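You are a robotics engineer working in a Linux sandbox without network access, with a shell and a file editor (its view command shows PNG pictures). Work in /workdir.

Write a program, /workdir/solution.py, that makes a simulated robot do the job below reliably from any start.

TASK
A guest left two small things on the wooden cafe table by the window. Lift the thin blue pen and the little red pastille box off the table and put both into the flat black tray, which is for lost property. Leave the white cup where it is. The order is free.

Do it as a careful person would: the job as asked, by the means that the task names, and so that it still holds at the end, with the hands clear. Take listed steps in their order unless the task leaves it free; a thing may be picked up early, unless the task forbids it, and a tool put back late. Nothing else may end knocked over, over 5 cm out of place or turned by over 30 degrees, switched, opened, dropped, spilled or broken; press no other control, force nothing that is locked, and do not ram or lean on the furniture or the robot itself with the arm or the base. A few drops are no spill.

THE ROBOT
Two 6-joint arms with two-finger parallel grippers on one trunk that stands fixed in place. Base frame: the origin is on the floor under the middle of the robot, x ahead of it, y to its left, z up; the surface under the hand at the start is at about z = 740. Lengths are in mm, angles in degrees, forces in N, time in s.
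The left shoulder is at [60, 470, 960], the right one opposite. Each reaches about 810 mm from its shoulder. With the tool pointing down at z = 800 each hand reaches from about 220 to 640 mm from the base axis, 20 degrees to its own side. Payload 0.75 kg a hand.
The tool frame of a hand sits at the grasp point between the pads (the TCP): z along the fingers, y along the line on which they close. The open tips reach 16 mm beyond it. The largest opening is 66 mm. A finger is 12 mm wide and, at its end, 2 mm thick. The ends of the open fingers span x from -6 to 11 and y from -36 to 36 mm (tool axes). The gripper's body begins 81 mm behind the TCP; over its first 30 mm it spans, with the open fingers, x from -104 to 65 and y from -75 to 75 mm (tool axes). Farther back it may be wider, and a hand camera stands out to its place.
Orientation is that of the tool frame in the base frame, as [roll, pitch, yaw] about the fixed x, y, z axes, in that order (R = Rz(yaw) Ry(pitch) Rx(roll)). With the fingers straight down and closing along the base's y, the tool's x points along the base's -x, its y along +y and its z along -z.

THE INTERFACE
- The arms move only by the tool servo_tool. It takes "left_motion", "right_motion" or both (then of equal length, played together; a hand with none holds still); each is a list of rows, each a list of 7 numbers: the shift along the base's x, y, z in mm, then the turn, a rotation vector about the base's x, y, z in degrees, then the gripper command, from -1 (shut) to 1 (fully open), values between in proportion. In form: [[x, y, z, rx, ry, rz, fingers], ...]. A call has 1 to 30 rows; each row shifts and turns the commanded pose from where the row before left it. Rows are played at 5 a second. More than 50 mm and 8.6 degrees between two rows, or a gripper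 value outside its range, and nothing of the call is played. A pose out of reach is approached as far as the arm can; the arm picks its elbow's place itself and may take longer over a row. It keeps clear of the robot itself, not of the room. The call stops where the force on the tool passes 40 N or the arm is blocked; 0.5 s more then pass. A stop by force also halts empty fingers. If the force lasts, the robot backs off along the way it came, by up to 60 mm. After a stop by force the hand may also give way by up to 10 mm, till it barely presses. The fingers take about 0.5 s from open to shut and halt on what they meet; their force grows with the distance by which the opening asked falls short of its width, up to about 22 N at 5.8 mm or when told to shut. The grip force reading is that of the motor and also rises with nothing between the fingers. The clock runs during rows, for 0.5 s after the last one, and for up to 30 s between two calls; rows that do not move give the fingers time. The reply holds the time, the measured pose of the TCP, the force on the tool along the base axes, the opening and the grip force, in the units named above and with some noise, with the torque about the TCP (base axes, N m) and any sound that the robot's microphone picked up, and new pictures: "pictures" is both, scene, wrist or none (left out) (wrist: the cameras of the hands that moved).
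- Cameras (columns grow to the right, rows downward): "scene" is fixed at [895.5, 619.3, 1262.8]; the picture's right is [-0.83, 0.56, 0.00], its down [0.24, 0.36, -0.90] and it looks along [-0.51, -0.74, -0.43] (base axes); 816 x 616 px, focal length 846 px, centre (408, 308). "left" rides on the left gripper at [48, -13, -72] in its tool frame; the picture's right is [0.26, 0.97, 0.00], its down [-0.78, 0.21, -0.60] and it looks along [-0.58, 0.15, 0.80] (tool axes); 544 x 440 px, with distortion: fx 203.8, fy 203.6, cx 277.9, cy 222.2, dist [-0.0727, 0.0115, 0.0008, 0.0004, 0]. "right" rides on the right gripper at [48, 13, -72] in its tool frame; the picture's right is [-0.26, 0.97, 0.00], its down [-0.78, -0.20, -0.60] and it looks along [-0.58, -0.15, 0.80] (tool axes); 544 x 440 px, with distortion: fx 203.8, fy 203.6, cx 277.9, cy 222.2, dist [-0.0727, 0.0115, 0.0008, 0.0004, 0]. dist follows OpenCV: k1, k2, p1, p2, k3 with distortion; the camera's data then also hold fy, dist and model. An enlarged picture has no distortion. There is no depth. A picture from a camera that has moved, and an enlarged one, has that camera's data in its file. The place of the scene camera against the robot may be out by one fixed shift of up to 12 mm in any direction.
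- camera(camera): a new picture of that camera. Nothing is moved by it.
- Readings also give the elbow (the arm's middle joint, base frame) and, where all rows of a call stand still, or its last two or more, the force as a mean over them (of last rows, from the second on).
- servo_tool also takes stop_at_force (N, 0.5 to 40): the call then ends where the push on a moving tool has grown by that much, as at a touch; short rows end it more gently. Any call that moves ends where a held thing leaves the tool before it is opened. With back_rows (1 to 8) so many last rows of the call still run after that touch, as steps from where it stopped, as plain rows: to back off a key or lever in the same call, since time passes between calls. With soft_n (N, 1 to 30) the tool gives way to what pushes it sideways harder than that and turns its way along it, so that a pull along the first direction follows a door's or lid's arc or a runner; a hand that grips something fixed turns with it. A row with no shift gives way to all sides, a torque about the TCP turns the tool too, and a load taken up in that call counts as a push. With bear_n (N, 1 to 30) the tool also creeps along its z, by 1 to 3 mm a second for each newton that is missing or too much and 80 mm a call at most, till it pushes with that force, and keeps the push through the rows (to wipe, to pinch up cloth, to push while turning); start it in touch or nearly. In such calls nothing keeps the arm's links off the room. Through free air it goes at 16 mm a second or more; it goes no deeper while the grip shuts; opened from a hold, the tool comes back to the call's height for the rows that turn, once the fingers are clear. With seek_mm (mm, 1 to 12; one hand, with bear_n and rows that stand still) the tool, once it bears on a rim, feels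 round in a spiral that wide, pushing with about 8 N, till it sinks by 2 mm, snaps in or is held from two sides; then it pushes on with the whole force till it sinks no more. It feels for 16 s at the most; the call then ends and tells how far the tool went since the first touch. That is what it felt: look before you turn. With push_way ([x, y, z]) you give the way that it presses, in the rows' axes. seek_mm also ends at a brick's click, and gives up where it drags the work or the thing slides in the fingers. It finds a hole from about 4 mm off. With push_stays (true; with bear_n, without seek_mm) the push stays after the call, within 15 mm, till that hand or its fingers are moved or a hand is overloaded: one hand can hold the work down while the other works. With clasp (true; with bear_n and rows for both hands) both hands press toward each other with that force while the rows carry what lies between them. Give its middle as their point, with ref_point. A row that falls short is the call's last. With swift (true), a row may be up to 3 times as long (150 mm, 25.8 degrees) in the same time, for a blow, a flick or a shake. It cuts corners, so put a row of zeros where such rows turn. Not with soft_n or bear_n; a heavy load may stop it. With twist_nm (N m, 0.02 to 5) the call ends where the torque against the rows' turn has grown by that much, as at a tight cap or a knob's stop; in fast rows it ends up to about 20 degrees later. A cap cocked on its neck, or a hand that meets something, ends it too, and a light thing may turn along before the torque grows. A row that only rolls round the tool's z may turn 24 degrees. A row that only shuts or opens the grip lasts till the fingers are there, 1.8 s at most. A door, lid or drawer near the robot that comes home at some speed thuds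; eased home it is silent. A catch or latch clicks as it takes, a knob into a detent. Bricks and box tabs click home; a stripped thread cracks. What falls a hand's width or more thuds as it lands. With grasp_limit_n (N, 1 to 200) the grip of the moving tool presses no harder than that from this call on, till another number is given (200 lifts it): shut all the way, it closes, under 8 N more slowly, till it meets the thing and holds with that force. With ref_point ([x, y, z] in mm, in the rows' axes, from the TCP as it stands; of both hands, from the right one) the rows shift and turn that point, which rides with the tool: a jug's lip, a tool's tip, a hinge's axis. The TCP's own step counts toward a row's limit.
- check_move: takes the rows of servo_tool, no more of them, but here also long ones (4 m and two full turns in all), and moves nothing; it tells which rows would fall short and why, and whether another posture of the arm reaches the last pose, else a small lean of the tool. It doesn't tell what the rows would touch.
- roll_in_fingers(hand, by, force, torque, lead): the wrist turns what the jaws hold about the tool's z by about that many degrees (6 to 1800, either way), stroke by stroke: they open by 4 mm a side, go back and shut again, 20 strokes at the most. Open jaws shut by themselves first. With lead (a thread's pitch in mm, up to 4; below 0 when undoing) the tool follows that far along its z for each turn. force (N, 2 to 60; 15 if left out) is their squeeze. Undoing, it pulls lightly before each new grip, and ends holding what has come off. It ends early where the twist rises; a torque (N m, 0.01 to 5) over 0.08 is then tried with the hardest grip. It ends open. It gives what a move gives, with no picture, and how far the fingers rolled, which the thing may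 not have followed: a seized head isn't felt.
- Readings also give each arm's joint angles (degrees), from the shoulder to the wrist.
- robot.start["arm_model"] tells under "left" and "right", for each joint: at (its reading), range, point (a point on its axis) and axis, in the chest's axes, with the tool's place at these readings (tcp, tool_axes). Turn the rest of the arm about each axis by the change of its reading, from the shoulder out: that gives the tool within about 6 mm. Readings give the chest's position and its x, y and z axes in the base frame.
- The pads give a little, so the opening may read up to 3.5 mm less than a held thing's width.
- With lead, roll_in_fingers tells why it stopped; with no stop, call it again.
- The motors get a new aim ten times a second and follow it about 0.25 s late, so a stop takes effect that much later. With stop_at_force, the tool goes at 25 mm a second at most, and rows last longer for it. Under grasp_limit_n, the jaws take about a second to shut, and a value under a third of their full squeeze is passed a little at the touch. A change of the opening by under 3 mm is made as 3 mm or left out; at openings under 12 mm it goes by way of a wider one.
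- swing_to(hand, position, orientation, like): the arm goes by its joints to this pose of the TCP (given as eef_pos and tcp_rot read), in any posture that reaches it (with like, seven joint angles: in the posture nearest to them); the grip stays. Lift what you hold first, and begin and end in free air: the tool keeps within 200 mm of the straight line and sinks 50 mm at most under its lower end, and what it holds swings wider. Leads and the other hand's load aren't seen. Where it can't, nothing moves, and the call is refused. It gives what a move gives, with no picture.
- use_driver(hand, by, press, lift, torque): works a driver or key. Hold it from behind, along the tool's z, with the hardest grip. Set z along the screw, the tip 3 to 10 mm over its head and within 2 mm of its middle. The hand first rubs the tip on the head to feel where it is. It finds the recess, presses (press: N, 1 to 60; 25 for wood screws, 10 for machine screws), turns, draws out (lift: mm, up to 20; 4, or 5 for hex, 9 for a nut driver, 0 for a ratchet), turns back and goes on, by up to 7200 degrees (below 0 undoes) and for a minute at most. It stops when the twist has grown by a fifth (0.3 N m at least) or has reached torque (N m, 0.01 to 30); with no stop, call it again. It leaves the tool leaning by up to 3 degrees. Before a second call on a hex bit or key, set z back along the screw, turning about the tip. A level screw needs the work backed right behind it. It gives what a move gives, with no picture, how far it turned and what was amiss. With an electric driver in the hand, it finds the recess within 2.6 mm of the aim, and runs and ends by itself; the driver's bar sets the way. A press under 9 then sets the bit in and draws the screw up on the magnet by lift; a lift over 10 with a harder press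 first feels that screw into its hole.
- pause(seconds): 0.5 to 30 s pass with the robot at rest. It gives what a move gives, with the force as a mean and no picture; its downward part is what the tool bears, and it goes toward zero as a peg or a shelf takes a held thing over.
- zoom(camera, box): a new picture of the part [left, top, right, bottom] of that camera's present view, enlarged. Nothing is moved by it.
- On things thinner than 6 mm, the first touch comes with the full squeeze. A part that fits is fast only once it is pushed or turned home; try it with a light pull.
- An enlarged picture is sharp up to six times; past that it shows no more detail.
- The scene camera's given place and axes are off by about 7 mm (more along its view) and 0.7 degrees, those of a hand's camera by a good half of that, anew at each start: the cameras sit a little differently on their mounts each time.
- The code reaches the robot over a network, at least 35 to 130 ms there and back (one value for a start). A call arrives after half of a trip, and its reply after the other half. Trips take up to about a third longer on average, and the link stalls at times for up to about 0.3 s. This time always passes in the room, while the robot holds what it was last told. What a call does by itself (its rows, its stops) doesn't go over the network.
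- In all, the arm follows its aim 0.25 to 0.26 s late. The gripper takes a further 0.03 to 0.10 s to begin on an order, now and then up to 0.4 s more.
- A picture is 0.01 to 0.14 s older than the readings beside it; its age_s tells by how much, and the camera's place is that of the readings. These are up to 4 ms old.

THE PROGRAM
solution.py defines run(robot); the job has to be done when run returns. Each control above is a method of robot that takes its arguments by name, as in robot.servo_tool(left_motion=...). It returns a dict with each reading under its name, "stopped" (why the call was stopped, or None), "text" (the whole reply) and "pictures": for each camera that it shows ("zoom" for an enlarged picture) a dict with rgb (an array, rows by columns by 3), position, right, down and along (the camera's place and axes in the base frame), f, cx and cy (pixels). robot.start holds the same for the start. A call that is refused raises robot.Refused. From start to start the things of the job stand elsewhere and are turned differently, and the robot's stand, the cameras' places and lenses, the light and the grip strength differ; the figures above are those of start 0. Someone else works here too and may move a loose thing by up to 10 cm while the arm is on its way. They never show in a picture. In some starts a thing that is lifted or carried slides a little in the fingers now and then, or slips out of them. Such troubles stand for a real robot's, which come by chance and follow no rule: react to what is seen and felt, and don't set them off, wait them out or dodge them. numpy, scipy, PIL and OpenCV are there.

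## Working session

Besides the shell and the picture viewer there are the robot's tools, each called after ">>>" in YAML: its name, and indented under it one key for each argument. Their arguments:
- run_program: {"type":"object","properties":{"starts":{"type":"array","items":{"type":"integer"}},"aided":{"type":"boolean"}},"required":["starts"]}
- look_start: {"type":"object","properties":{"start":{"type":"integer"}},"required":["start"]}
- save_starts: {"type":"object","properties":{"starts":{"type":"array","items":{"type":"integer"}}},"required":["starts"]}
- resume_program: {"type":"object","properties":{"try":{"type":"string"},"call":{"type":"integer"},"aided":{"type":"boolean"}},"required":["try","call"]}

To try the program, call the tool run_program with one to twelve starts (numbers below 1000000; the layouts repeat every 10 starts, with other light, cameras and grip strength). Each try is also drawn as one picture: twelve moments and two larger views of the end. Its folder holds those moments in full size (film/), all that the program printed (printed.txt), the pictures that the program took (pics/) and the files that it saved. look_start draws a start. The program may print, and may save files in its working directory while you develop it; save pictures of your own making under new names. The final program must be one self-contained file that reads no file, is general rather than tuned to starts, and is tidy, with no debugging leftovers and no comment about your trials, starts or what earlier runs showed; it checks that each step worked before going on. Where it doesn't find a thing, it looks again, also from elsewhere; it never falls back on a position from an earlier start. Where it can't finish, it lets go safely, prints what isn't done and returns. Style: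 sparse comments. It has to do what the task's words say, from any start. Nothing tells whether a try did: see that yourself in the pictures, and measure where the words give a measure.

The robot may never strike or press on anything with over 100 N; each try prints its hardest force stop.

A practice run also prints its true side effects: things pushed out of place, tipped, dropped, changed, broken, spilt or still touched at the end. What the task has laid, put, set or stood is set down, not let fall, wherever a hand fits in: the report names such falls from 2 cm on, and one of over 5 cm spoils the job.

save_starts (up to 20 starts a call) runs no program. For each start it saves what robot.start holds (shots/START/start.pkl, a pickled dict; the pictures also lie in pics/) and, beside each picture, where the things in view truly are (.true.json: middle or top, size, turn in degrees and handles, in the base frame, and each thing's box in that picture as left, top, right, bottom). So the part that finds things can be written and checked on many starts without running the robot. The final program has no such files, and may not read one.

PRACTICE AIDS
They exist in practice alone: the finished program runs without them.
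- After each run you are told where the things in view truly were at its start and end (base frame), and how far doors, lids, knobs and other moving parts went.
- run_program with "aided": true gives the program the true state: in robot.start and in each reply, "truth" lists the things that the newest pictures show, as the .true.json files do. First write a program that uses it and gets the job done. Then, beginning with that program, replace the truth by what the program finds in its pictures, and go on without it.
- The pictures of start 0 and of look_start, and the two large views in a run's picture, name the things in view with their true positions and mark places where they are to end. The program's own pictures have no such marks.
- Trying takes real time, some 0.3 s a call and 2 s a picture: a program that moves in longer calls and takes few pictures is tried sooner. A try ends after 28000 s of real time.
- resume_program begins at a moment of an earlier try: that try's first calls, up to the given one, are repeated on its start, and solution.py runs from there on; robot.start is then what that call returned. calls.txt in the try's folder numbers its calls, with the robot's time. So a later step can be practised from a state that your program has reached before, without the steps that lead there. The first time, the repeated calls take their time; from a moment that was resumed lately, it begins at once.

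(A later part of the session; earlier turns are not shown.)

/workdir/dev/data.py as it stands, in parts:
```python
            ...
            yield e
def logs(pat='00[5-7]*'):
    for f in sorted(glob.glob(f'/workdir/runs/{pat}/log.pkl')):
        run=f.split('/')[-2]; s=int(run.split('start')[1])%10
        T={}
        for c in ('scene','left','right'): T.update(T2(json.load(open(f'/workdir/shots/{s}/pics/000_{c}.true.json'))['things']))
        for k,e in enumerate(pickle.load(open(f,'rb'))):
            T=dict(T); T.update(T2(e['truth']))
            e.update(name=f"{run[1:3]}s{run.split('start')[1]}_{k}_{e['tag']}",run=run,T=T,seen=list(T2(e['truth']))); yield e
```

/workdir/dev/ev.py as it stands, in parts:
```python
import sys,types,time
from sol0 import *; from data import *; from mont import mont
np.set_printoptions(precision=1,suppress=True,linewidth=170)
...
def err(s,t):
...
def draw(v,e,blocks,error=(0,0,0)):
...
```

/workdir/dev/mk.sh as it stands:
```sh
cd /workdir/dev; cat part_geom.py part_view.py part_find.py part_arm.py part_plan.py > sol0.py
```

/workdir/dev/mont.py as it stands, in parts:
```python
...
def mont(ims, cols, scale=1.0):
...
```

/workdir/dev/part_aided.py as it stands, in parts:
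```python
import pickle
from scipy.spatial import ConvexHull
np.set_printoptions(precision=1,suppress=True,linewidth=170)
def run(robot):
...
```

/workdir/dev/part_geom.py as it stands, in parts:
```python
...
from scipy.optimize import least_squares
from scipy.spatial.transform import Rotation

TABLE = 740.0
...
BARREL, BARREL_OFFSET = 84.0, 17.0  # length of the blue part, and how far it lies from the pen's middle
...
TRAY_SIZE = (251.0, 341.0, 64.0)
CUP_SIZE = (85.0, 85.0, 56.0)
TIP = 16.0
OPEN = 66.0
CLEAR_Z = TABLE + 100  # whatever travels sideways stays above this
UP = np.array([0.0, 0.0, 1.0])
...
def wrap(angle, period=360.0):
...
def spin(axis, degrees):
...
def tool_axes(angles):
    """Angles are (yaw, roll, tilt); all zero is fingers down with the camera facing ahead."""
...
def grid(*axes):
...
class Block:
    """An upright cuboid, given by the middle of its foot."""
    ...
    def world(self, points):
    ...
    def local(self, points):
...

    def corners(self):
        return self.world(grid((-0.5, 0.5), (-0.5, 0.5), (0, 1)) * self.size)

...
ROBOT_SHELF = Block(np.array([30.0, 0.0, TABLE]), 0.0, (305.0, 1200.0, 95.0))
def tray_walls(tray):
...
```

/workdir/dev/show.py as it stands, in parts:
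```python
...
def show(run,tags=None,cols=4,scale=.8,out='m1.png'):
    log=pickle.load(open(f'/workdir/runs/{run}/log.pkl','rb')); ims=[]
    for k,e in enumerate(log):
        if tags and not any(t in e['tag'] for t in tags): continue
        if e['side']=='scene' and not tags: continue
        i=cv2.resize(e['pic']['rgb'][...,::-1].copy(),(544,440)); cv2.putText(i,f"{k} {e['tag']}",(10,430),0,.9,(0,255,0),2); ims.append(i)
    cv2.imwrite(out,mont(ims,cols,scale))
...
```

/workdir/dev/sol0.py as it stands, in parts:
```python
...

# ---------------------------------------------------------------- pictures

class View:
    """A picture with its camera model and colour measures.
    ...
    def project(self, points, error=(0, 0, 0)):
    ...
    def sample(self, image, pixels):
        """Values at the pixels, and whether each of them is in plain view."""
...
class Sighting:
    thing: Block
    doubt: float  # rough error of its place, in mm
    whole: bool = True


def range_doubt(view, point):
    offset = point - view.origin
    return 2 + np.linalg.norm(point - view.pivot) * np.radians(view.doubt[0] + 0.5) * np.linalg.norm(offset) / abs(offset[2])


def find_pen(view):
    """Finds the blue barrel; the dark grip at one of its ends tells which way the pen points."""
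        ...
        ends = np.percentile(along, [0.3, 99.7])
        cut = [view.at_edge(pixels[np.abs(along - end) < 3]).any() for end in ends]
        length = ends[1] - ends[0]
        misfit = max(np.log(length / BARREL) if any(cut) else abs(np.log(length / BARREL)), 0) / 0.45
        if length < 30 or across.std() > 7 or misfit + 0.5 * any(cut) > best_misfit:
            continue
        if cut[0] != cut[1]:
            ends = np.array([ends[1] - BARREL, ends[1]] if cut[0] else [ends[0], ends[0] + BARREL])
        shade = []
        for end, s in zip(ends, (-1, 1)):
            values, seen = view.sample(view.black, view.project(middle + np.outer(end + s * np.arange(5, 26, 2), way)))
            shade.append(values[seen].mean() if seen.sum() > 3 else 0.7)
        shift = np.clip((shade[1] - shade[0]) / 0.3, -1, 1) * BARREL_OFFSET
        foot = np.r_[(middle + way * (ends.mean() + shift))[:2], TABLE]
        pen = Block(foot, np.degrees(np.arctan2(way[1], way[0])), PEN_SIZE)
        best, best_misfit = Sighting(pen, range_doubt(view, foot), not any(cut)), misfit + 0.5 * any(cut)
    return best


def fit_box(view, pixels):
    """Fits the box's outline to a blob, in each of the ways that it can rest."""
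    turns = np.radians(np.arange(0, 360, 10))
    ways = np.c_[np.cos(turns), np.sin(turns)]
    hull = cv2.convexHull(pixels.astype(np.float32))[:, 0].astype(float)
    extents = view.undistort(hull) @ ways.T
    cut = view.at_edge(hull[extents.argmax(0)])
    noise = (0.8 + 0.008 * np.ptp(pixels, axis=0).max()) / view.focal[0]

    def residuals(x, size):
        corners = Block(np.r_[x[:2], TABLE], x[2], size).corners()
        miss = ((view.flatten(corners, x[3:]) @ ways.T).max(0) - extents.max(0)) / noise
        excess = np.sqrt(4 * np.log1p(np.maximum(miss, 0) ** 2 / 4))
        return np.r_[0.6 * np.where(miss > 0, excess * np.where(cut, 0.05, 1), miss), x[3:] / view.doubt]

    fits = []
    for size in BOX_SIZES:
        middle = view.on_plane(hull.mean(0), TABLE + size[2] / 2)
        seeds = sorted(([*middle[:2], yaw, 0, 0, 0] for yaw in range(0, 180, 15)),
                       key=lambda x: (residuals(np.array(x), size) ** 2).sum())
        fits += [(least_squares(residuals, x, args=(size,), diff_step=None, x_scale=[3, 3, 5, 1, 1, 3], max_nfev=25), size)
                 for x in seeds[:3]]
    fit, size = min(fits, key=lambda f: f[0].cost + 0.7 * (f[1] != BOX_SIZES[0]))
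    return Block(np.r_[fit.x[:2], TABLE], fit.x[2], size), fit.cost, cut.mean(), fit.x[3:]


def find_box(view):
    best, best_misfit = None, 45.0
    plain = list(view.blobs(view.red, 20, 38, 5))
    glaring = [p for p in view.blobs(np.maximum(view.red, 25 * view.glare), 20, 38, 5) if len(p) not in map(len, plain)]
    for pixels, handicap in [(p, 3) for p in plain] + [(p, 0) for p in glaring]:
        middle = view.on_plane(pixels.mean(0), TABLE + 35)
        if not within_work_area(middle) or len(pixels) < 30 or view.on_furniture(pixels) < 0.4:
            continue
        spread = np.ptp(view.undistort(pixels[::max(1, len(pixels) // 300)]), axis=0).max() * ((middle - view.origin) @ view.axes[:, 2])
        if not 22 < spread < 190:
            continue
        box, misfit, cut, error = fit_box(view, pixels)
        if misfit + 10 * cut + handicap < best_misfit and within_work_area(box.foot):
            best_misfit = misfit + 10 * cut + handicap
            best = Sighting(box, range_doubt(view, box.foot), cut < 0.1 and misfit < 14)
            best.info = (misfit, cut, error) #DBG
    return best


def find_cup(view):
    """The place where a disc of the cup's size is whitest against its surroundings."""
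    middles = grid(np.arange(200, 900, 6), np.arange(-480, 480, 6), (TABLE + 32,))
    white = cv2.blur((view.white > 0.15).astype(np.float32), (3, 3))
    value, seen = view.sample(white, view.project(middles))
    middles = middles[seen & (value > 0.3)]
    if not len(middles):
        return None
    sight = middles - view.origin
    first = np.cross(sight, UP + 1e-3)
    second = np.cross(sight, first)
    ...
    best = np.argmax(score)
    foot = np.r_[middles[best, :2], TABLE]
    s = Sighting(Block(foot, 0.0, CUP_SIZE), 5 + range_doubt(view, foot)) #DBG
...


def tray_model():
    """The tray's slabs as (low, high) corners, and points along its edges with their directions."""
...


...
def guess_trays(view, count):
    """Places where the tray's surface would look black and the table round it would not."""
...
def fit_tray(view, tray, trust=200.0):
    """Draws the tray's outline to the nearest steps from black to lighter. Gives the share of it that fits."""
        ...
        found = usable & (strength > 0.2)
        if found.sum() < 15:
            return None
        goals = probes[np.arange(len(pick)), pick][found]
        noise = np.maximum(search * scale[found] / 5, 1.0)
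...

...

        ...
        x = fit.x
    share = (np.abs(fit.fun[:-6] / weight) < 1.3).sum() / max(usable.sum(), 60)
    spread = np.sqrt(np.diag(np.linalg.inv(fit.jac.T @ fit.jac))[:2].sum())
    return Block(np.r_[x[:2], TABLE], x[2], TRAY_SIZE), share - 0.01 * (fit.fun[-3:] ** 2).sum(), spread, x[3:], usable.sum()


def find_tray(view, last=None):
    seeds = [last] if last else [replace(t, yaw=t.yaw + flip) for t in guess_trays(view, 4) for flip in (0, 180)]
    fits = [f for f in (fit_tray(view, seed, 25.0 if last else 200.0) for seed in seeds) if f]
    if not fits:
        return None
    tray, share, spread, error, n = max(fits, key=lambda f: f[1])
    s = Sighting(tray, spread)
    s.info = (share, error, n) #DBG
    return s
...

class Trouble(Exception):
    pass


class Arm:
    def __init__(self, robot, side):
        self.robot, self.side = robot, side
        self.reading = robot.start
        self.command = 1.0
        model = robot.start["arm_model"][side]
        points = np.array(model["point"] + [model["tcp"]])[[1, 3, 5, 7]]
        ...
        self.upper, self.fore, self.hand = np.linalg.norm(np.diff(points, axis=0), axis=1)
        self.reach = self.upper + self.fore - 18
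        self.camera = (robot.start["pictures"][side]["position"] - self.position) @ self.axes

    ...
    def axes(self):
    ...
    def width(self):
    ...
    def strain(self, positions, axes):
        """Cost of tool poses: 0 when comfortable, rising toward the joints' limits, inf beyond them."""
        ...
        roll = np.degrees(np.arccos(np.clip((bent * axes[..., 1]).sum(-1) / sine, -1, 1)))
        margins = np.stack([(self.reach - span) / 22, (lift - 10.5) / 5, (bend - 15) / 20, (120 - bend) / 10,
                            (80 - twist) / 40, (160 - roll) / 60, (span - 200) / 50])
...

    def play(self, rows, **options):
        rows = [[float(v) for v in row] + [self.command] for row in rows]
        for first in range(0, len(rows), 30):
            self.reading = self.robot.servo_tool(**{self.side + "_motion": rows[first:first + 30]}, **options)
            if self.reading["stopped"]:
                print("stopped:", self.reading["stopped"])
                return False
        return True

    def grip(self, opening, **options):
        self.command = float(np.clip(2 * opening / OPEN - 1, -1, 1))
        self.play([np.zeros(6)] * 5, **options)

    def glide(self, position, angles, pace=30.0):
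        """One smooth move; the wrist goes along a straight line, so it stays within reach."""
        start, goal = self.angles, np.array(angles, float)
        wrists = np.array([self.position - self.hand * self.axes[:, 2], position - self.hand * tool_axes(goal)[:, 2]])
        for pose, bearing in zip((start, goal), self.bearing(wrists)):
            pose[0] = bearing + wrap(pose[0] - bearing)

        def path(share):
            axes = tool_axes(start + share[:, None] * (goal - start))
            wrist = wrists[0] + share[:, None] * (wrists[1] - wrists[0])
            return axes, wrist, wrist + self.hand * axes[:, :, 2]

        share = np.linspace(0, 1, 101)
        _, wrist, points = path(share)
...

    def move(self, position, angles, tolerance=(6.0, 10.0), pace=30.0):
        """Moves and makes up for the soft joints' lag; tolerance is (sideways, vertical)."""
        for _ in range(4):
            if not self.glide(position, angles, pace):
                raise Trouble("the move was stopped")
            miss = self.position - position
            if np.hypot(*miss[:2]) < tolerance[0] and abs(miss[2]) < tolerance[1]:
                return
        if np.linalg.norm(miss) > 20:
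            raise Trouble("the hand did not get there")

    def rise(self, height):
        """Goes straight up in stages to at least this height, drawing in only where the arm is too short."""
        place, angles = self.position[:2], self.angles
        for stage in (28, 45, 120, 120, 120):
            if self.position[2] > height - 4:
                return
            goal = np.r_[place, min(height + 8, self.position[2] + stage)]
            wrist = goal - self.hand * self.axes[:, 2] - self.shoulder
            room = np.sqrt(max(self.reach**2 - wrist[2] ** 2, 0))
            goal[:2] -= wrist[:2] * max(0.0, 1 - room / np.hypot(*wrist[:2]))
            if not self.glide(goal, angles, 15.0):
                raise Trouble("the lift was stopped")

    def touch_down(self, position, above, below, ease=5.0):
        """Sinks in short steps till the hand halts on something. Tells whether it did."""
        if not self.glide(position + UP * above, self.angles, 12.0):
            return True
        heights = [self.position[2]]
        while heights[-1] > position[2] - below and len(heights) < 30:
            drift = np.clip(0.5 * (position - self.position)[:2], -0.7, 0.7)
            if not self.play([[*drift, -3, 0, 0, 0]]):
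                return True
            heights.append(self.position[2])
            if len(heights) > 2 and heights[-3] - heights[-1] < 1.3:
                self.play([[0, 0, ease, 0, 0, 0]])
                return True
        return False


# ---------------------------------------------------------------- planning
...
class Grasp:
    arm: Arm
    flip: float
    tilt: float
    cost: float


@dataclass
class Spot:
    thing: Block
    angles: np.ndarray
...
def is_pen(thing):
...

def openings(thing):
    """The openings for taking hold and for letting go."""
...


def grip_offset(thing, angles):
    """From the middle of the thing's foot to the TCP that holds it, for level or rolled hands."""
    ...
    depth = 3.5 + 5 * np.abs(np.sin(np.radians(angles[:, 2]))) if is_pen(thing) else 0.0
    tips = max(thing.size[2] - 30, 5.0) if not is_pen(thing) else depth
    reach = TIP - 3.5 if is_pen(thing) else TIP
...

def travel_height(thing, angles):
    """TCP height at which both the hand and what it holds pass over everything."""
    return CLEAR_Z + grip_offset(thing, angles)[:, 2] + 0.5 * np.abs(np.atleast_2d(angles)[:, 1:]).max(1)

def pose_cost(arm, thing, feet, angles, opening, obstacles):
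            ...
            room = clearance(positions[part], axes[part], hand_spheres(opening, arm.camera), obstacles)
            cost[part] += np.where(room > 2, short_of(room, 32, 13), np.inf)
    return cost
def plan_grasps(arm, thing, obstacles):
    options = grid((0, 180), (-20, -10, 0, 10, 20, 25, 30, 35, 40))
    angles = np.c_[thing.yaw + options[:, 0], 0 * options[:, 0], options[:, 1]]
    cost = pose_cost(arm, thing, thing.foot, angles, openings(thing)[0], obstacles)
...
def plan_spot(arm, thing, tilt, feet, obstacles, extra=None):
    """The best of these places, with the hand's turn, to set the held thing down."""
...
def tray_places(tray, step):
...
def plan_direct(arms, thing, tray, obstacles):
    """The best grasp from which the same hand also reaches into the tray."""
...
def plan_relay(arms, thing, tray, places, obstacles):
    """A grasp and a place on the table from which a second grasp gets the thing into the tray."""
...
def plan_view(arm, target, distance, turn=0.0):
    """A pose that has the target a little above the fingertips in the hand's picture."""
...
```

View /workdir/dev/m1.png

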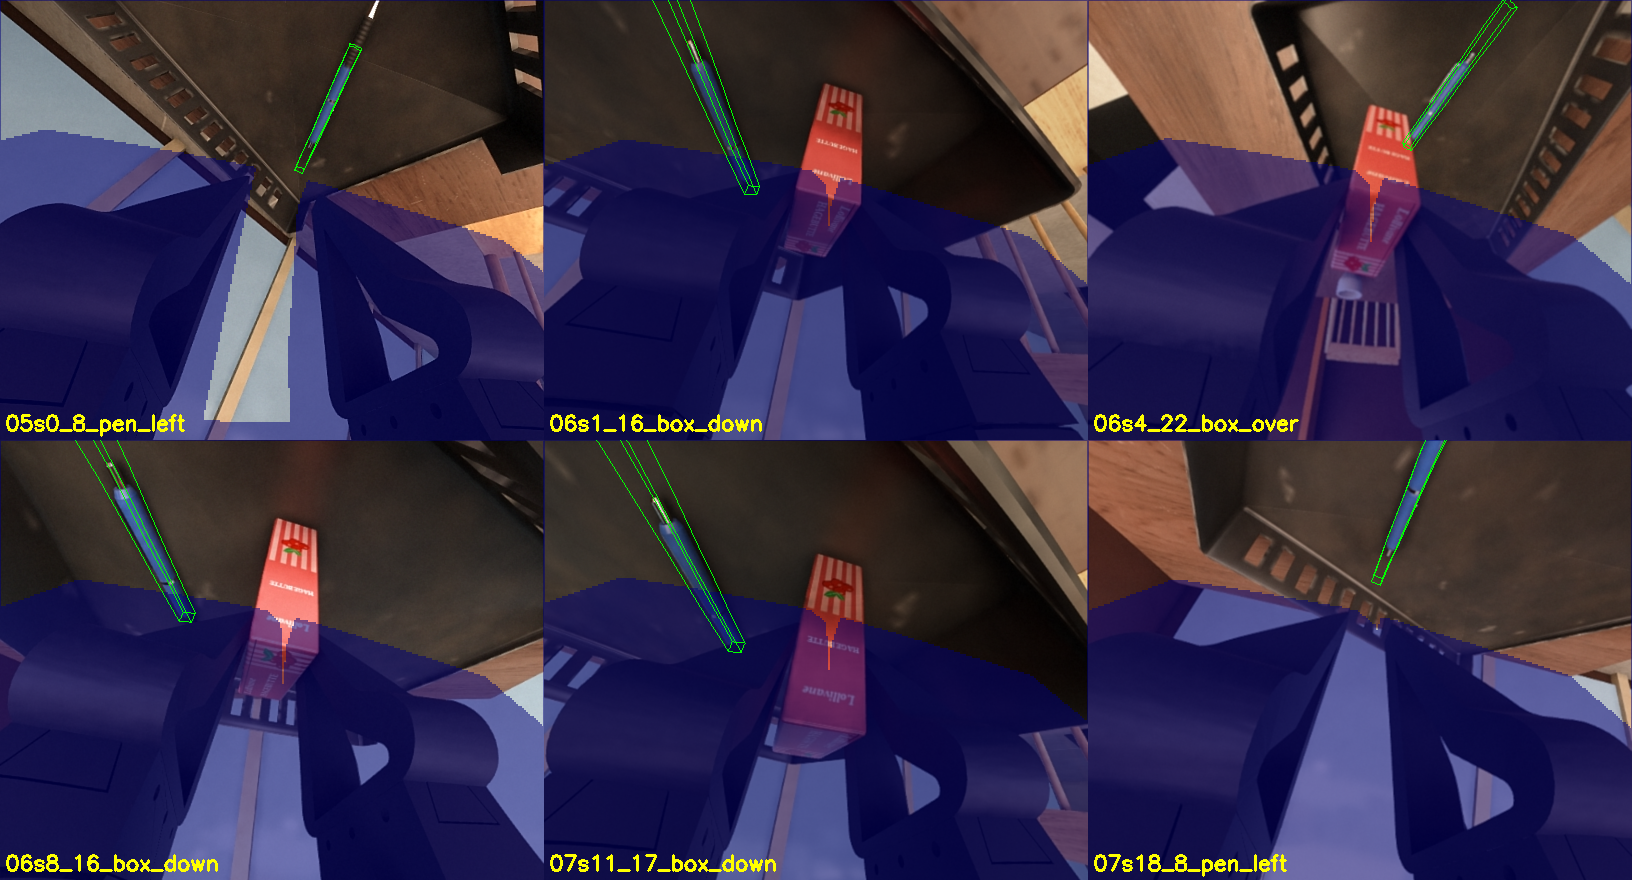

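```bash
cd /workdir/dev; python3 - <<'E'
s=open('part_find.py').read()
old=s[s.index("        shade = []\n"):s.index("        foot = np.r_[(middle + way")]
new='''        shift = 0.0
        for end, s in zip(ends, (-1, 1)):
            line = middle + np.outer(end + s * np.arange(5, 26, 2), way)
            shades, seen = view.sample(view.black, view.project(line + np.outer((0, -13, 13), np.cross(UP, way))[:, None]))
            if seen[0].sum() > 3 and seen[1:].sum() > 3:
                shade, ground = shades[0][seen[0]].mean(), min(shades[1:][seen[1:]].mean(), 1.0)
                shift += s * 3 * (1 - ground) * (shade - (ground + 1.1) / 2)
        shift = np.clip(shift, -1, 1) * BARREL_OFFSET
'''
s=s.replace(old,new)
s=s.replace("""    whole: bool = True
""","""    whole: bool = True
    on_wood: float = 0.5  # how much of the ground round it is table top rather than tray
""")
s=s.replace("""def range_doubt(view, point):
    offset = point - view.origin
    return 2 + np.linalg.norm(point - view.pivot) * np.radians(view.doubt[0] + 0.5) * np.linalg.norm(offset) / abs(offset[2])
""","""def sighting(view, thing, whole=True):
    offset = thing.foot - view.origin
    doubt = np.linalg.norm(thing.foot - view.pivot) * np.radians(view.doubt[0] + 0.5) * np.linalg.norm(offset) / abs(offset[2])
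    ring = view.project(thing.world(grid(np.linspace(-0.5, 0.5, 9) * thing.size[0], np.array([-1, 1]) * (thing.size[1] / 2 + 14), (0,))))
    (wood, seen), (black, _) = view.sample(view.wood, ring), view.sample(view.black > 0.5, ring)
    wood, black = wood[seen].sum(), (black * (1 - wood))[seen].sum()
    return Sighting(thing, (2 + doubt) * (1 if whole else 1.6), whole, (wood + 1) / (wood + black + 2))
""")
s=s.replace("Sighting(pen, range_doubt(view, foot), not any(cut))","sighting(view, pen, not any(cut))")
s=s.replace("Sighting(box, range_doubt(view, box.foot), cut < 0.1 and misfit < 14)","sighting(view, box, cut < 0.1 and misfit < 14)")
s=s.replace("f[0].cost + 0.7 * (f[1]","f[0].cost + 2.5 * (f[1]")
old=s[s.index("    foot = np.r_[middles[best, :2], TABLE]"):s.index("def tray_model")]
s=s.replace(old,"""    return sighting(view, Block(np.r_[middles[best, :2], TABLE], 0.0, CUP_SIZE)) if score[best] > 0.82 else None


""")
old=s[s.index("    share = (np.abs(fit.fun[:-6]"):]
s=s.replace(old,'''    share = (np.abs(fit.fun[:-6] / weight) < 1.3).sum() / max(usable.sum(), 60)
    return Block(np.r_[x[:2], TABLE], x[2], TRAY_SIZE), share - 0.01 * (fit.fun[-3:] ** 2).sum()


def find_tray(view):
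    seeds = [replace(tray, yaw=tray.yaw + flip) for tray in guess_trays(view, 4) for flip in (0, 180)]
    tray, share = max((fit_tray(view, seed) for seed in seeds), key=lambda fit: fit[1])
    return tray if share > 0.65 else None


FINDERS = {"pen": find_pen, "box": find_box, "cup": find_cup}

''')
s=s.replace("""        if found.sum() < 15:
            return None
""","""        if found.sum() < 15:
            return None, 0.0
""")
open('part_find.py','w').write(s)

s=open('part_arm.py').read()
s=s.replace("""class Trouble(Exception):
    pass
""","""class Trouble(Exception):
    pass


class Dropped(Trouble):
    pass
""")
s=s.replace("""        self.command = 1.0
""","""        self.opening = OPEN
        self.held_width = None
""")
s=s.replace("self.upper + self.fore - 18","self.upper + self.fore - 22").replace("(self.reach - span) / 22","(self.reach - span) / 24")
old=s[s.index("    def play(self"):s.index("    def glide(")]
s=s.replace(old,'''    def play(self, rows, **options):
        """Tells whether all rows ran."""
        rows = [[float(v) for v in row] + [2 * self.opening / OPEN - 1] for row in rows]
        for first in range(0, len(rows), 30):
            self.reading = self.robot.servo_tool(**{self.side + "_motion": rows[first:first + 30]}, **options)
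            if self.reading["stopped"]: print("STOP", self.position, self.width, self.reading["stopped"][:110]) #DBG
            if self.held_width and self.width < self.held_width - 5:
                self.held_width = None
                raise Dropped("it slipped out of the fingers")
            if self.reading["stopped"]:
                return False
        return True

    def grip(self, width, force):
        """Shuts the fingers and tells whether they hold something of this width."""
        self.opening = 0.0
        self.play([np.zeros(6)] * 5, grasp_limit_n=force)
        if abs(self.width + 1.5 - width) < 4.5:
            self.held_width = self.width
        return self.held_width is not None

    def release(self, opening):
        self.opening, self.held_width = opening, None
        self.play([np.zeros(6)] * 5)

''')
old=s[s.index("    def move(self"):]
s=s.replace(old,'''    def move(self, position, angles, tolerance=(6.0, 10.0), pace=30.0):
        """Moves and makes up for the soft joints' lag; tolerance is (sideways, vertical).

        Joint friction alone can trip the force stop at long reach, so a stopped move goes on more slowly.
        """
        level, stops = min(self.position[2], position[2]), 0
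        for _ in range(6):
            if not self.glide(position, angles, pace / 2**stops):
                stops += 1
                if stops > 2:
                    break
                self.rise(level)
                continue
            miss = self.position - position
            if np.hypot(*miss[:2]) < tolerance[0] and abs(miss[2]) < tolerance[1]:
                return
        if np.linalg.norm(self.position - position) > 20:
            raise Trouble("the hand did not get there")

    def rise(self, height):
        """Goes straight up in stages to at least this height, drawing in only where the arm is too short."""
        place, angles, pace = self.position[:2], self.angles, 15.0
        for stage in (28, 45) + (120,) * 6:
            if self.position[2] > height - 4:
                return
            goal = np.r_[place, min(height + 8, self.position[2] + stage)]
            wrist = goal - self.hand * self.axes[:, 2] - self.shoulder
            room = np.sqrt(max(self.reach**2 - wrist[2] ** 2, 0))
            goal[:2] -= wrist[:2] * max(0.0, 1 - room / np.hypot(*wrist[:2]))
            if not self.glide(goal, angles, pace):
                pace = max(pace / 2, 4.0)
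        if self.position[2] < height - 20:
            raise Trouble("the hand could not rise")

    def travel(self, position, angles):
        self.rise(CLEAR_Z + TIP + 15)
        self.move(position, angles, (12.0, 15.0))

    def touch_down(self, position, below):
        """Sinks in ever shorter steps till the hand halts on something. Tells whether it did."""
        if not self.glide(np.r_[position[:2], self.position[2] - 25], self.angles, 12.0):
            return True
        heights, steps = [self.position[2]], []
        while heights[-1] > position[2] - below and len(steps) < 40:
            steps.append(np.clip((heights[-1] - position[2] - 12) / 3, 3, 8))
            drift = np.clip(0.5 * (position - self.position)[:2], -steps[-1] / 4, steps[-1] / 4)
            if not self.play([[*drift, -steps[-1], 0, 0, 0]]):
                return True
            heights.append(self.position[2])
            if len(steps) > 1 and heights[-3] - heights[-1] < 0.22 * sum(steps[-2:]):
                return True
        return False

    def ease_off(self, lift):
        """Takes back the push on the ground; with lift, till the hand just leaves it."""
        level = self.position[2]
        for _ in range(12):
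            if self.position[2] > level + 0.7 or (not lift and self.reading[self.side + "_wrist_force"][2] < 0):
                return
            self.play([[0, 0, 3, 0, 0, 0]])

''')
open('part_arm.py','w').write(s)

s=open('part_plan.py').read()
s=s.replace("""    arm: Arm
    flip: float
    tilt: float
    cost: float
""","""    arm: Arm
    yaw: float
    tilt: float
    cost: float

    def pose(self, thing):
        angles = np.array([self.yaw + wrap(thing.yaw - self.yaw, 180), 0, self.tilt])
        return thing.foot + grip_offset(thing, angles)[0], angles
""")
s=s.replace("""    options = grid((0, 180), (-20""","""    options = grid((thing.yaw, thing.yaw + 180), (-20""")
s=s.replace("np.c_[thing.yaw + options[:, 0], 0 * options[:, 0], options[:, 1]]","np.insert(options, 1, 0, axis=1)")
s=s.replace("max(thing.size[2] - 30, 5.0)","max(thing.size[2] - 40, 3.0)")
s=s.replace("return CLEAR_Z + grip_offset(thing, angles)[:, 2] + 0.5 * np.abs(np.atleast_2d(angles)[:, 1:]).max(1)",
 "return CLEAR_Z + grip_offset(thing, angles)[0, 2] + 0.5 * np.abs(angles[1:]).max() + (0 if is_pen(thing) else 15)")
s=s.replace("np.where(room > 2,","np.where(room > 6,")
open('part_plan.py','w').write(s)
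s=open('part_geom.py').read()
s=s.replace("from scipy.spatial.transform","from scipy.spatial import ConvexHull\nfrom scipy.spatial.transform")
s=s.replace("""    def corners(self):""","""    def differs(self, other, shift, turn):
        return self.size != other.size or np.hypot(*(self.foot - other.foot)[:2]) > shift \\
            or abs(wrap(self.yaw - other.yaw, 180)) > turn

    def corners(self):""")
open('part_geom.py','w').write(s)
E
cat > part_job.py <<'E'

# ---------------------------------------------------------------- the job

class Job:
    def __init__(self, robot):
        self.robot = robot
        self.arms = [Arm(robot, side) for side in ("left", "right")]
        self.seen = {}
        self.tray = None
        self.scene_tray = None
        self.footing = []  # places where something has stood, so there is table under them

    def look(self, arm=None, tag=""):
        camera = arm.side if arm else "scene"
        reply = self.robot.camera(camera=camera)
        if arm:
            arm.reading = reply
        dbg_log(self, reply, arm, tag) #DBG
        return View(reply["pictures"][camera], arm)

    def note(self, view):
        """Takes over whatever the picture shows better than it is known, or elsewhere."""
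        found = {name: find(view) for name, find in FINDERS.items()}
        for name, new in found.items():
            old = self.seen.get(name)
            if new and (not old or new.doubt < old.doubt or new.whole and
                        np.hypot(*(new.thing.foot - old.thing.foot)[:2]) > new.doubt + old.doubt + 20):
                self.seen[name] = new
        return found

    def make_room(self, arm):
        for other in self.arms:
            rest = np.array([340.0, np.sign(other.shoulder[1]) * 320, TABLE + 280])
            if other is not arm and np.linalg.norm(other.position - rest) > 40:
                other.travel(rest, (0, 0, 0))

    def look_at(self, target, distance, turn=0.0):
        plans = [(arm, *plan_view(arm, target, distance, turn)) for arm in self.arms]
        arm, position, angles, cost = min(plans, key=lambda p: p[3] + np.linalg.norm(p[0].position - p[1]) / 1000)
        if not np.isfinite(cost):
            return None
        self.make_room(arm)
        arm.rise(CLEAR_Z + TIP + 15)
        arm.opening = OPEN
        arm.travel(position, angles)
        return self.look(arm, "view")

    def sweep(self, hints):
        """Hand pictures of the likely places, then of the whole table."""
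        places = [(hint, 280, turn) for turn in (0, 55) for hint in hints]
        places += [(place, 380, 0) for place in grid((380, 620), (-200, 200, 0), (TABLE,))]
        for place in places:
            view = self.look_at(*place)
            if view:
                yield view

    def search(self, name):
        hints = [s.thing.foot for s in (self.seen.pop(name, None), FINDERS[name](self.look())) if s]
        for view in self.sweep(hints):
            found = self.note(view)[name]
            if found and not found.whole:
                closer = self.look_at(found.thing.foot, 250)
                found = closer and self.note(closer)[name] or found
            if found:
                self.seen[name] = found
                return
        raise Trouble(f"the {name} is not to be seen")

    def tray_moved(self):
        """Follows the tray with the fixed camera."""
        view = self.look(None, "watch")
        tray, share = fit_tray(view, self.scene_tray, 25.0) if self.scene_tray else (None, 0.0)
        if share < 0.7:
            tray = find_tray(view)
        if not tray or self.scene_tray and not tray.differs(self.scene_tray, 14, 4):
            return False
        self.tray = self.scene_tray = tray
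        print("tray", tray.foot, tray.yaw, share) #DBG
        return True

    def survey(self):
        pictures = self.robot.start["pictures"]
        for view in [View(pictures["scene"])] + [View(pictures[arm.side], arm) for arm in self.arms]:
            self.note(view)
        if not self.tray_moved():
            self.tray = next(filter(None, map(find_tray, self.sweep([]))), None)
            if not self.tray:
                raise Trouble("the tray is not to be seen")
        for name in FINDERS:
            if name not in self.seen or self.seen[name].doubt > 45:
                self.attempt(self.search, name)
        self.footing = [s.thing.foot for s in self.seen.values()] + [self.tray.foot]

    def obstacles(self, name):
        return [ROBOT_SHELF] + tray_walls(self.tray) + [s.thing for other, s in self.seen.items() if other != name]

    def in_tray(self, name):
        seen = self.seen[name]
        inset = self.tray.inset(seen.thing.corners()).min()
        print("in_tray", name, round(inset), round(seen.on_wood, 2)) #DBG
        return inset > 25 or inset > -25 and seen.on_wood < 0.3

    def plan(self, name):
        """A grasp, and a spot on the table if the thing had better be set down and taken anew on its way."""
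        thing, obstacles = self.seen[name].thing, self.obstacles(name)
        grasp = plan_direct(self.arms, thing, self.tray, obstacles)
        if not grasp or grasp.cost > 3.5:
            sides = ConvexHull(np.array(self.footing + [thing.foot] * 2)[:, :2], qhull_options="QJ").equations
            places = grid(np.arange(250, 700, 20), np.arange(-350, 400, 20), (TABLE,))
            places = places[(places[:, :2] @ sides[:, :2].T + sides[:, 2]).max(1) < -10]
            first, spot = plan_relay(self.arms, thing, self.tray, places, obstacles)
            if first and (not grasp or first.cost + 2.5 < grasp.cost):
                return first, spot
        if not grasp:
            raise Trouble("no hand can take it there")
        return grasp, None

    def line_up(self, name, grasp):
        """Brings the open fingers over the thing by sight. Tells whether it still is where it was planned for."""
        arm, planned = grasp.arm, self.seen[name].thing
        position, angles = grasp.pose(planned)
        self.make_room(arm)
        arm.rise(CLEAR_Z + TIP + 15)
        arm.opening = openings(planned)[0]
        arm.travel(position - tool_axes(angles) @ [10, 0, 125], angles)
        found, before = self.note(self.look(arm, name + "_h1"))[name], None
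        for _ in range(6):
            if not found:
                arm.rise(CLEAR_Z + TIP + 15)
                self.search(name)
                return False
            self.seen[name] = found
            if found.thing.differs(planned, 35, 15):
                return False
            position, angles = grasp.pose(found.thing)
            miss = (arm.position - position) @ spin(2, angles[0])
            print("  line", miss, round(wrap(arm.angles[0] - angles[0]), 1), found.whole) #DBG
            if before and not found.thing.differs(before, 7, 5) and abs(miss[0]) < 10 and abs(miss[1]) < 4:
                return True
            arm.move(position + UP * (45 if is_low(planned) else 62), angles, (3, 8), 15)
            found, before = FINDERS[name](self.look(arm, name + "_h2")), found.thing
        return False

    def take(self, name, grasp):
        arm, thing = grasp.arm, self.seen[name].thing
        position, angles = grasp.pose(thing)
        if is_low(thing):
            arm.touch_down(position, 18)
            if arm.position[2] > position[2] + 14:
                raise Trouble("the fingers met something on their way down")
            arm.ease_off(lift=False)
        else:
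            arm.move(position, angles, (4, 6), 10)
        found = FINDERS[name](self.look(arm, name + "_at"))
        if found:
            miss = (grasp.pose(replace(thing, foot=found.thing.foot))[0] - arm.position) @ spin(2, angles[0])
            print("  at", miss, found.whole) #DBG
            if abs(miss[0]) > 28 or abs(miss[1]) > 11:
                self.seen[name] = found
                raise Trouble("it is not between the fingers")
            if abs(miss[1]) > 3 and not is_low(thing):
                arm.glide(arm.position + spin(2, angles[0]) @ [0, miss[1], 0], angles, 10)
        if not arm.grip(thing.size[1], PEN_GRIP if is_pen(thing) else BOX_GRIP):
            arm.release(openings(thing)[0])
            raise Trouble("the grip missed")
        print("  width", arm.width) #DBG

    def set_down(self, arm, spot):
        """Lowers the held thing till it rests. Tells whether it got down to the spot."""
        position = spot.thing.foot + grip_offset(spot.thing, spot.angles)[0]
        arm.touch_down(position, 12)
        print("  down", arm.position - position) #DBG
        if arm.position[2] > position[2] + (25 if is_low(spot.thing) else 40):
            return False
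        arm.ease_off(lift=True)
        arm.release(openings(spot.thing)[1])
        return True

    def carry(self, arm, spot):
        position = spot.thing.foot + grip_offset(spot.thing, spot.angles)[0]
        height = travel_height(spot.thing, spot.angles)
        arm.rise(height)
        near = np.r_[position[:2], height + 10] - spin(2, spot.angles[0]) @ [100, 0, 0] #DBG
        if np.isfinite(arm.strain(near, tool_axes(spot.angles))): #DBG
            arm.move(near, spot.angles, (10, 10), 22); self.look(arm, "near") #DBG
        arm.move(np.r_[position[:2], height + 10], spot.angles, (4, 10), 22)
        self.look(arm, "over") #DBG

    def deliver(self, name, grasp, relay):
        arm, thing, blocked = grasp.arm, self.seen[name].thing, []
        arm.rise(travel_height(thing, arm.angles))
        self.tray_moved()
        for _ in range(5):
            spot = relay or plan_spot(arm, thing, grasp.tilt, tray_places(self.tray, 10), self.obstacles(name) + blocked)
            if not spot:
                break
            print("  spot", spot.thing.foot, self.tray.local(spot.thing.foot), spot.angles, round(spot.cost, 1)) #DBG
            self.carry(arm, spot)
            self.seen[name] = Sighting(spot.thing, 15.0)
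            if not self.tray_moved():
                if self.set_down(arm, spot):
                    return
                blocked.append(replace(spot.thing, size=(30.0, 30.0, 30.0)))
            if relay:
                break
        raise Trouble("there is no clear place to set it down")

    def put_back(self, name, arm, origin):
        self.carry(arm, origin)
        if not self.set_down(arm, origin):
            arm.release(openings(origin.thing)[1])
        self.seen[name] = Sighting(origin.thing, 15.0)

    def transfer(self, name):
        """One go at getting the thing into the tray, or a stage nearer to it."""
        self.tray_moved()
        grasp, relay = self.plan(name)
        print(name, grasp.arm.side, self.seen[name].thing.foot, round(grasp.yaw), grasp.tilt, round(grasp.cost, 1), self.seen[name].thing.size, relay is not None) #DBG
        if not self.line_up(name, grasp):
            return
        arm, thing = grasp.arm, self.seen[name].thing
        self.take(name, grasp)
        try:
            self.deliver(name, grasp, relay)
        except Dropped as trouble:
            print(f"{name}: {trouble}")
            self.seen[name] = Sighting(replace(thing, foot=np.r_[arm.position[:2], TABLE]), 60.0)
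            self.search(name)
            return
        finally:
            if arm.held_width:
                self.put_back(name, arm, Spot(thing, grasp.pose(thing)[1], 0.0))
        arm.rise(CLEAR_Z + TIP + 40)
        found = FINDERS[name](self.look(arm, name + "_left"))
        if found and found.whole:
            self.seen[name] = found

    def put_away(self, name):
        for _ in range(8):
            if name not in self.seen:
                self.search(name)
            if self.in_tray(name):
                return
            self.attempt(self.transfer, name)

    def check(self):
        """Looks the tray over from above and tells what is not in it."""
        self.tray_moved()
        inside = [s.thing.foot for name, s in self.seen.items() if name in THINGS and self.tray.inset(s.thing.foot) > 0]
        view = self.look_at(np.mean(inside or [self.tray.foot], axis=0), 280)
        for name in THINGS:
            found = view and FINDERS[name](view)
            if found and found.whole:
                self.seen[name] = found
            else:
                self.attempt(self.search, name)
        return [name for name in THINGS if name not in self.seen or not self.in_tray(name)]

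    def attempt(self, step, *args):
        try:
            step(*args)
        except (Trouble, self.robot.Refused) as trouble:
            print(*args, trouble, sep=": ")

    def work(self):
        self.survey()
        for _ in range(3):
            for name in self.missing:
                self.attempt(self.put_away, name)
            self.missing = self.check()
            if not self.missing:
                return


def run(robot):
    job = Job(robot)
    job.missing = list(THINGS)
    job.attempt(job.work)
    for name in job.missing:
        print(f"Not done: the {name} is not in the tray.")
    if not job.missing:
        print("The pen and the pastille box are in the tray.")
import pickle #DBG
np.set_printoptions(precision=1, suppress=True, linewidth=170) #DBG
LOG = [] #DBG
def dbg_log(job, r, arm, tag): #DBG
    side = arm.side if arm else "scene"; a = arm or job.arms[0] #DBG
    LOG.append(dict(tag=tag, side=side, pic=r["pictures"][side], pos=a.position, axes=a.axes, width=a.width, truth=r.get("truth", []), tray=job.tray and (job.tray.foot, job.tray.yaw))) #DBG
    with open("log.pkl", "ab") as f: pickle.dump(LOG[-1], f) #DBG
E
python3 - <<'E'
s=open('/workdir/dev/part_plan.py').read()
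s=s.replace('''def openings(thing):''','''def is_low(thing):
    return thing.size[2] < 30


def openings(thing):''')
open('/workdir/dev/part_plan.py','w').write(s)
s=open('/workdir/dev/part_geom.py').read()
s=s.replace('''TIP = 16.0
''','''THINGS = ("pen", "box")
PEN_GRIP, BOX_GRIP = 200.0, 8.0  # force limits; the box is a light carton
TIP = 16.0
''')
open('/workdir/dev/part_geom.py','w').write(s)
s=open('/workdir/dev/data.py').read()
s=s.replace("enumerate(pickle.load(open(f,'rb')))","enumerate(load(f))")
s=s.replace("def logs(","""def load(f):
    L=[]; h=open(f,'rb')
    while True:
        try: x=pickle.load(h)
        except EOFError: return L
        L+=x if isinstance(x,list) else [x]
def logs(""")
open('/workdir/dev/data.py','w').write(s)
s=open('/workdir/dev/show.py').read()
s=s.replace("log=pickle.load(open(f'/workdir/runs/{run}/log.pkl','rb'))","log=load(f'/workdir/runs/{run}/log.pkl')").replace("from mont","from data import load\nfrom mont")
open('/workdir/dev/show.py','w').write(s)
E
echo 'cd /workdir/dev; cat part_geom.py part_view.py part_find.py part_arm.py part_plan.py part_job.py > sol0.py; cp sol0.py ../solution.py' > mk.sh; sh mk.sh; cat > t.py <<'E'
from ev import *
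for e in logs():
    if e['side']=='scene' or not any(e['tag'].endswith(k) for k in ('_h1','_h2','_at','_left','endview')): continue
    v=view(e)
    for n in THINGS:
        if e['tag'][:3] not in (n,'end'): continue
        s=FINDERS[n](v)
        if s: print(e['name'][:9],e['tag'][3:],n[0],'%.0f'%err(s,e['T'][n])[0],'w%.2f'%s.on_wood,end=' | ')
E
python3 t.py
```

```text
05s0_1_pe _h1 p 1 w0.95 | 05s0_2_pe _h2 p -2 w0.94 | 05s0_3_pe _at p -7 w0.92 | 05s0_8_pe _left p -25 w0.05 | 05s0_10_b _h1 b 4 w0.95 | 05s0_11_b _h2 b -1 w0.70 | 05s0_12_b _at b -1 w0.56 | 05s0_17_b _left b -8 w0.07 | 05s0_18_e view p -12 w0.05 | 05s0_18_e view b -12 w0.07 | 05s5_1_pe _h1 p 9 w0.94 | 05s5_2_pe _h2 p 5 w0.90 | 06s1_1_pe _h1 p 3 w0.94 | 06s1_2_pe _h2 p -0 w0.92 | 06s1_3_pe _at p -1 w0.75 | 06s1_8_pe _left p -16 w0.06 | 06s1_10_b _h1 b -13 w0.95 | 06s1_11_b _h2 b -5 w0.94 | 06s1_12_b _at b -0 w0.87 | 06s1_17_b _left b 4 w0.09 | 06s1_18_e view p -11 w0.09 | 06s1_18_e view b 0 w0.19 | 06s4_1_pe _h1 p -18 w0.95 | 06s4_2_pe _h2 p -11 w0.94 | 06s4_3_pe _at p -7 w0.93 | 06s4_8_pe _left p -38 w0.17 | 06s4_10_b _h1 b 2 w0.95 | 06s4_11_b _h2 b 3 w0.95 | 06s4_12_b _at b 0 w0.91 | 06s4_17_b _left b -8 w0.95 | 06s4_18_b _h1 b -2 w0.91 | 06s4_19_b _h2 b -3 w0.91 | 06s4_20_b _at b -2 w0.84 | 06s4_25_b _left b -6 w0.66 | 06s4_26_e view p -54 w0.05 | 06s4_26_e view b -10 w0.09 | 06s5_1_pe _h1 p 4 w0.94 | 06s5_3_pe _h2 p 3 w0.94 | 06s5_4_pe _at p 3 w0.93 | 06s5_9_pe _left p -4 w0.94 | 06s8_1_pe _h1 p -10 w0.95 | 06s8_2_pe _h2 p -10 w0.94 | 06s8_3_pe _at p -11 w0.91 | 06s8_8_pe _left p -15 w0.08 | 06s8_10_b _h1 b 6 w0.88 | 06s8_11_b _h2 b 6 w0.74 | 06s8_12_b _at b 5 w0.59 | 06s8_17_b _left b -6 w0.05 | 06s8_18_e view p 5 w0.05 | 06s8_18_e view b -19 w0.05 | 07s11_1_p _h1 p 8 w0.94 | 07s11_3_p _h2 p 5 w0.90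 | 07s11_4_p _at p 8 w0.60 | 07s11_9_p _left p -11 w0.06 | 07s11_11_ _h1 b -5 w0.94 | 07s11_12_ _h2 b -2 w0.94 | 07s11_13_ _at b -0 w0.74 | 07s11_18_ _left b 10 w0.07 | 07s11_19_ view p -7 w0.05 | 07s11_19_ view b 9 w0.26 | 07s18_1_p _h1 p 12 w0.95 | 07s18_2_p _h2 p 8 w0.94 | 07s18_3_p _at p 3 w0.93 | 07s18_8_p _left p -27 w0.23 | 07s18_10_ _h1 b 11 w0.84 | 07s18_11_ _h2 b 12 w0.92 | 07s18_12_ _at b 12 w0.62 | 07s18_17_ _left b -2 w0.05 | 07s18_18_ view p -45 w0.05 | 07s18_18_ view b -12 w0.05 | 07s2_1_pe _h1 p -14 w0.95 | 07s2_2_pe _h2 p -11 w0.95 | 07s2_3_pe _at p -5 w0.80 | 07s2_8_pe _left p -28 w0.12 | 07s2_10_b _h1 b 8 w0.95 | 07s2_11_b _h2 b 6 w0.88 | 07s2_12_b _at b 6 w0.60 | 07s2_17_b _left b 13 w0.05 | 07s2_18_e view p -39 w0.39 | 07s2_18_e view b 6 w0.26 | 07s3_1_pe _h1 p 15 w0.95 | 07s3_2_pe _h2 p -8 w0.93 | 07s3_3_pe _h2 p -3 w0.93 | 07s3_4_pe _h2 p 3 w0.93 | 07s3_5_pe _at p 1 w0.93 | 07s3_10_p _left p -14 w0.10 | 07s3_12_b _h1 b -3 w0.94 | 07s3_13_b _h2 b -2 w0.94 | 07s3_14_b _at b 1 w0.94 | 07s3_19_b _left b -2 w0.25 | 07s3_20_e view p -17 w0.05 | 07s3_20_e view b 7 w0.22 | 07s5_1_pe _h1 p 4 w0.94 | 07s5_2_pe _h2 p 2 w0.89 | 07s5_3_pe _at p 2 w0.92 | 07s5_8_pe _left p -10 w0.93 | 07s6_1_pe _h1 p -3 w0.94 | 07s6_2_pe _h2 p -3 w0.94 | 07s6_3_pe _at p -3 w0.93 | 07s6_8_pe _left p -24 w0.29 | 07s6_10_b _h1 b -10 w0.95 | 07s6_11_b _h2 b -10 w0.95 | 07s6_12_b _at b -10 w0.94 | 07s6_17_b _left b -7 w0.95 | 07s6_18_b _h1 b 13 w0.95 | 07s6_19_b _h2 b 8 w0.95 | 07s6_20_b _at b 7 w0.95 | 07s6_25_b _left b 9 w0.93 | 07s6_26_e view p -39 w0.48 | 07s6_26_e view b 14 w0.92 | 07s7_1_pe _h1 p -13 w0.95 | 07s7_2_pe _h2 p -11 w0.94 | 07s7_3_pe _at p -9 w0.91 | 07s7_8_pe _left p -30 w0.05 | 07s7_10_b _h1 b -3 w0.95 | 07s7_11_b _h2 b 4 w0.94 | 07s7_12_b _at b 7 w0.80 | 07s7_17_b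 _left b -5 w0.24 | 07s7_18_e view p -52 w0.05 | 07s7_18_e view b -6 w0.10 | 07s9_1_pe _h1 p -3 w0.95 | 07s9_2_pe _h2 p -3 w0.94 | 07s9_3_pe _h2 p -3 w0.93 | 07s9_4_pe _at p -4 w0.92 | 07s9_9_pe _left p -19 w0.08 | 07s9_11_b _h1 b 5 w0.95 | 07s9_12_b _h2 b 5 w0.94 | 07s9_13_b _at b 5 w0.83 | 07s9_18_b _left b -10 w0.26 | 07s9_19_e view p -47 w0.05 | 07s9_19_e view b -21 w0.20 | 
```

```bash
cd /workdir/dev; cat > t.py <<'E'
from ev import *
ims=[]
want='07s6_26 07s6_25 06s5_9 07s5_8 06s4_25 07s2_18'.split()
for e in logs():
    if '_'.join(e['name'].split('_')[:2]) not in want: continue
    v=view(e); bl=[s.thing for s in (find_pen(v),) if s]
    ims.append(draw(v,e,bl))
    ims.append(np.dstack([v.wood*255,(v.black>.5)*255,np.clip(v.black*150,0,255)]).astype(np.uint8))
cv2.imwrite('m1.png',mont(ims,4,.85))
E
python3 t.py
```

```text
(no output)
```

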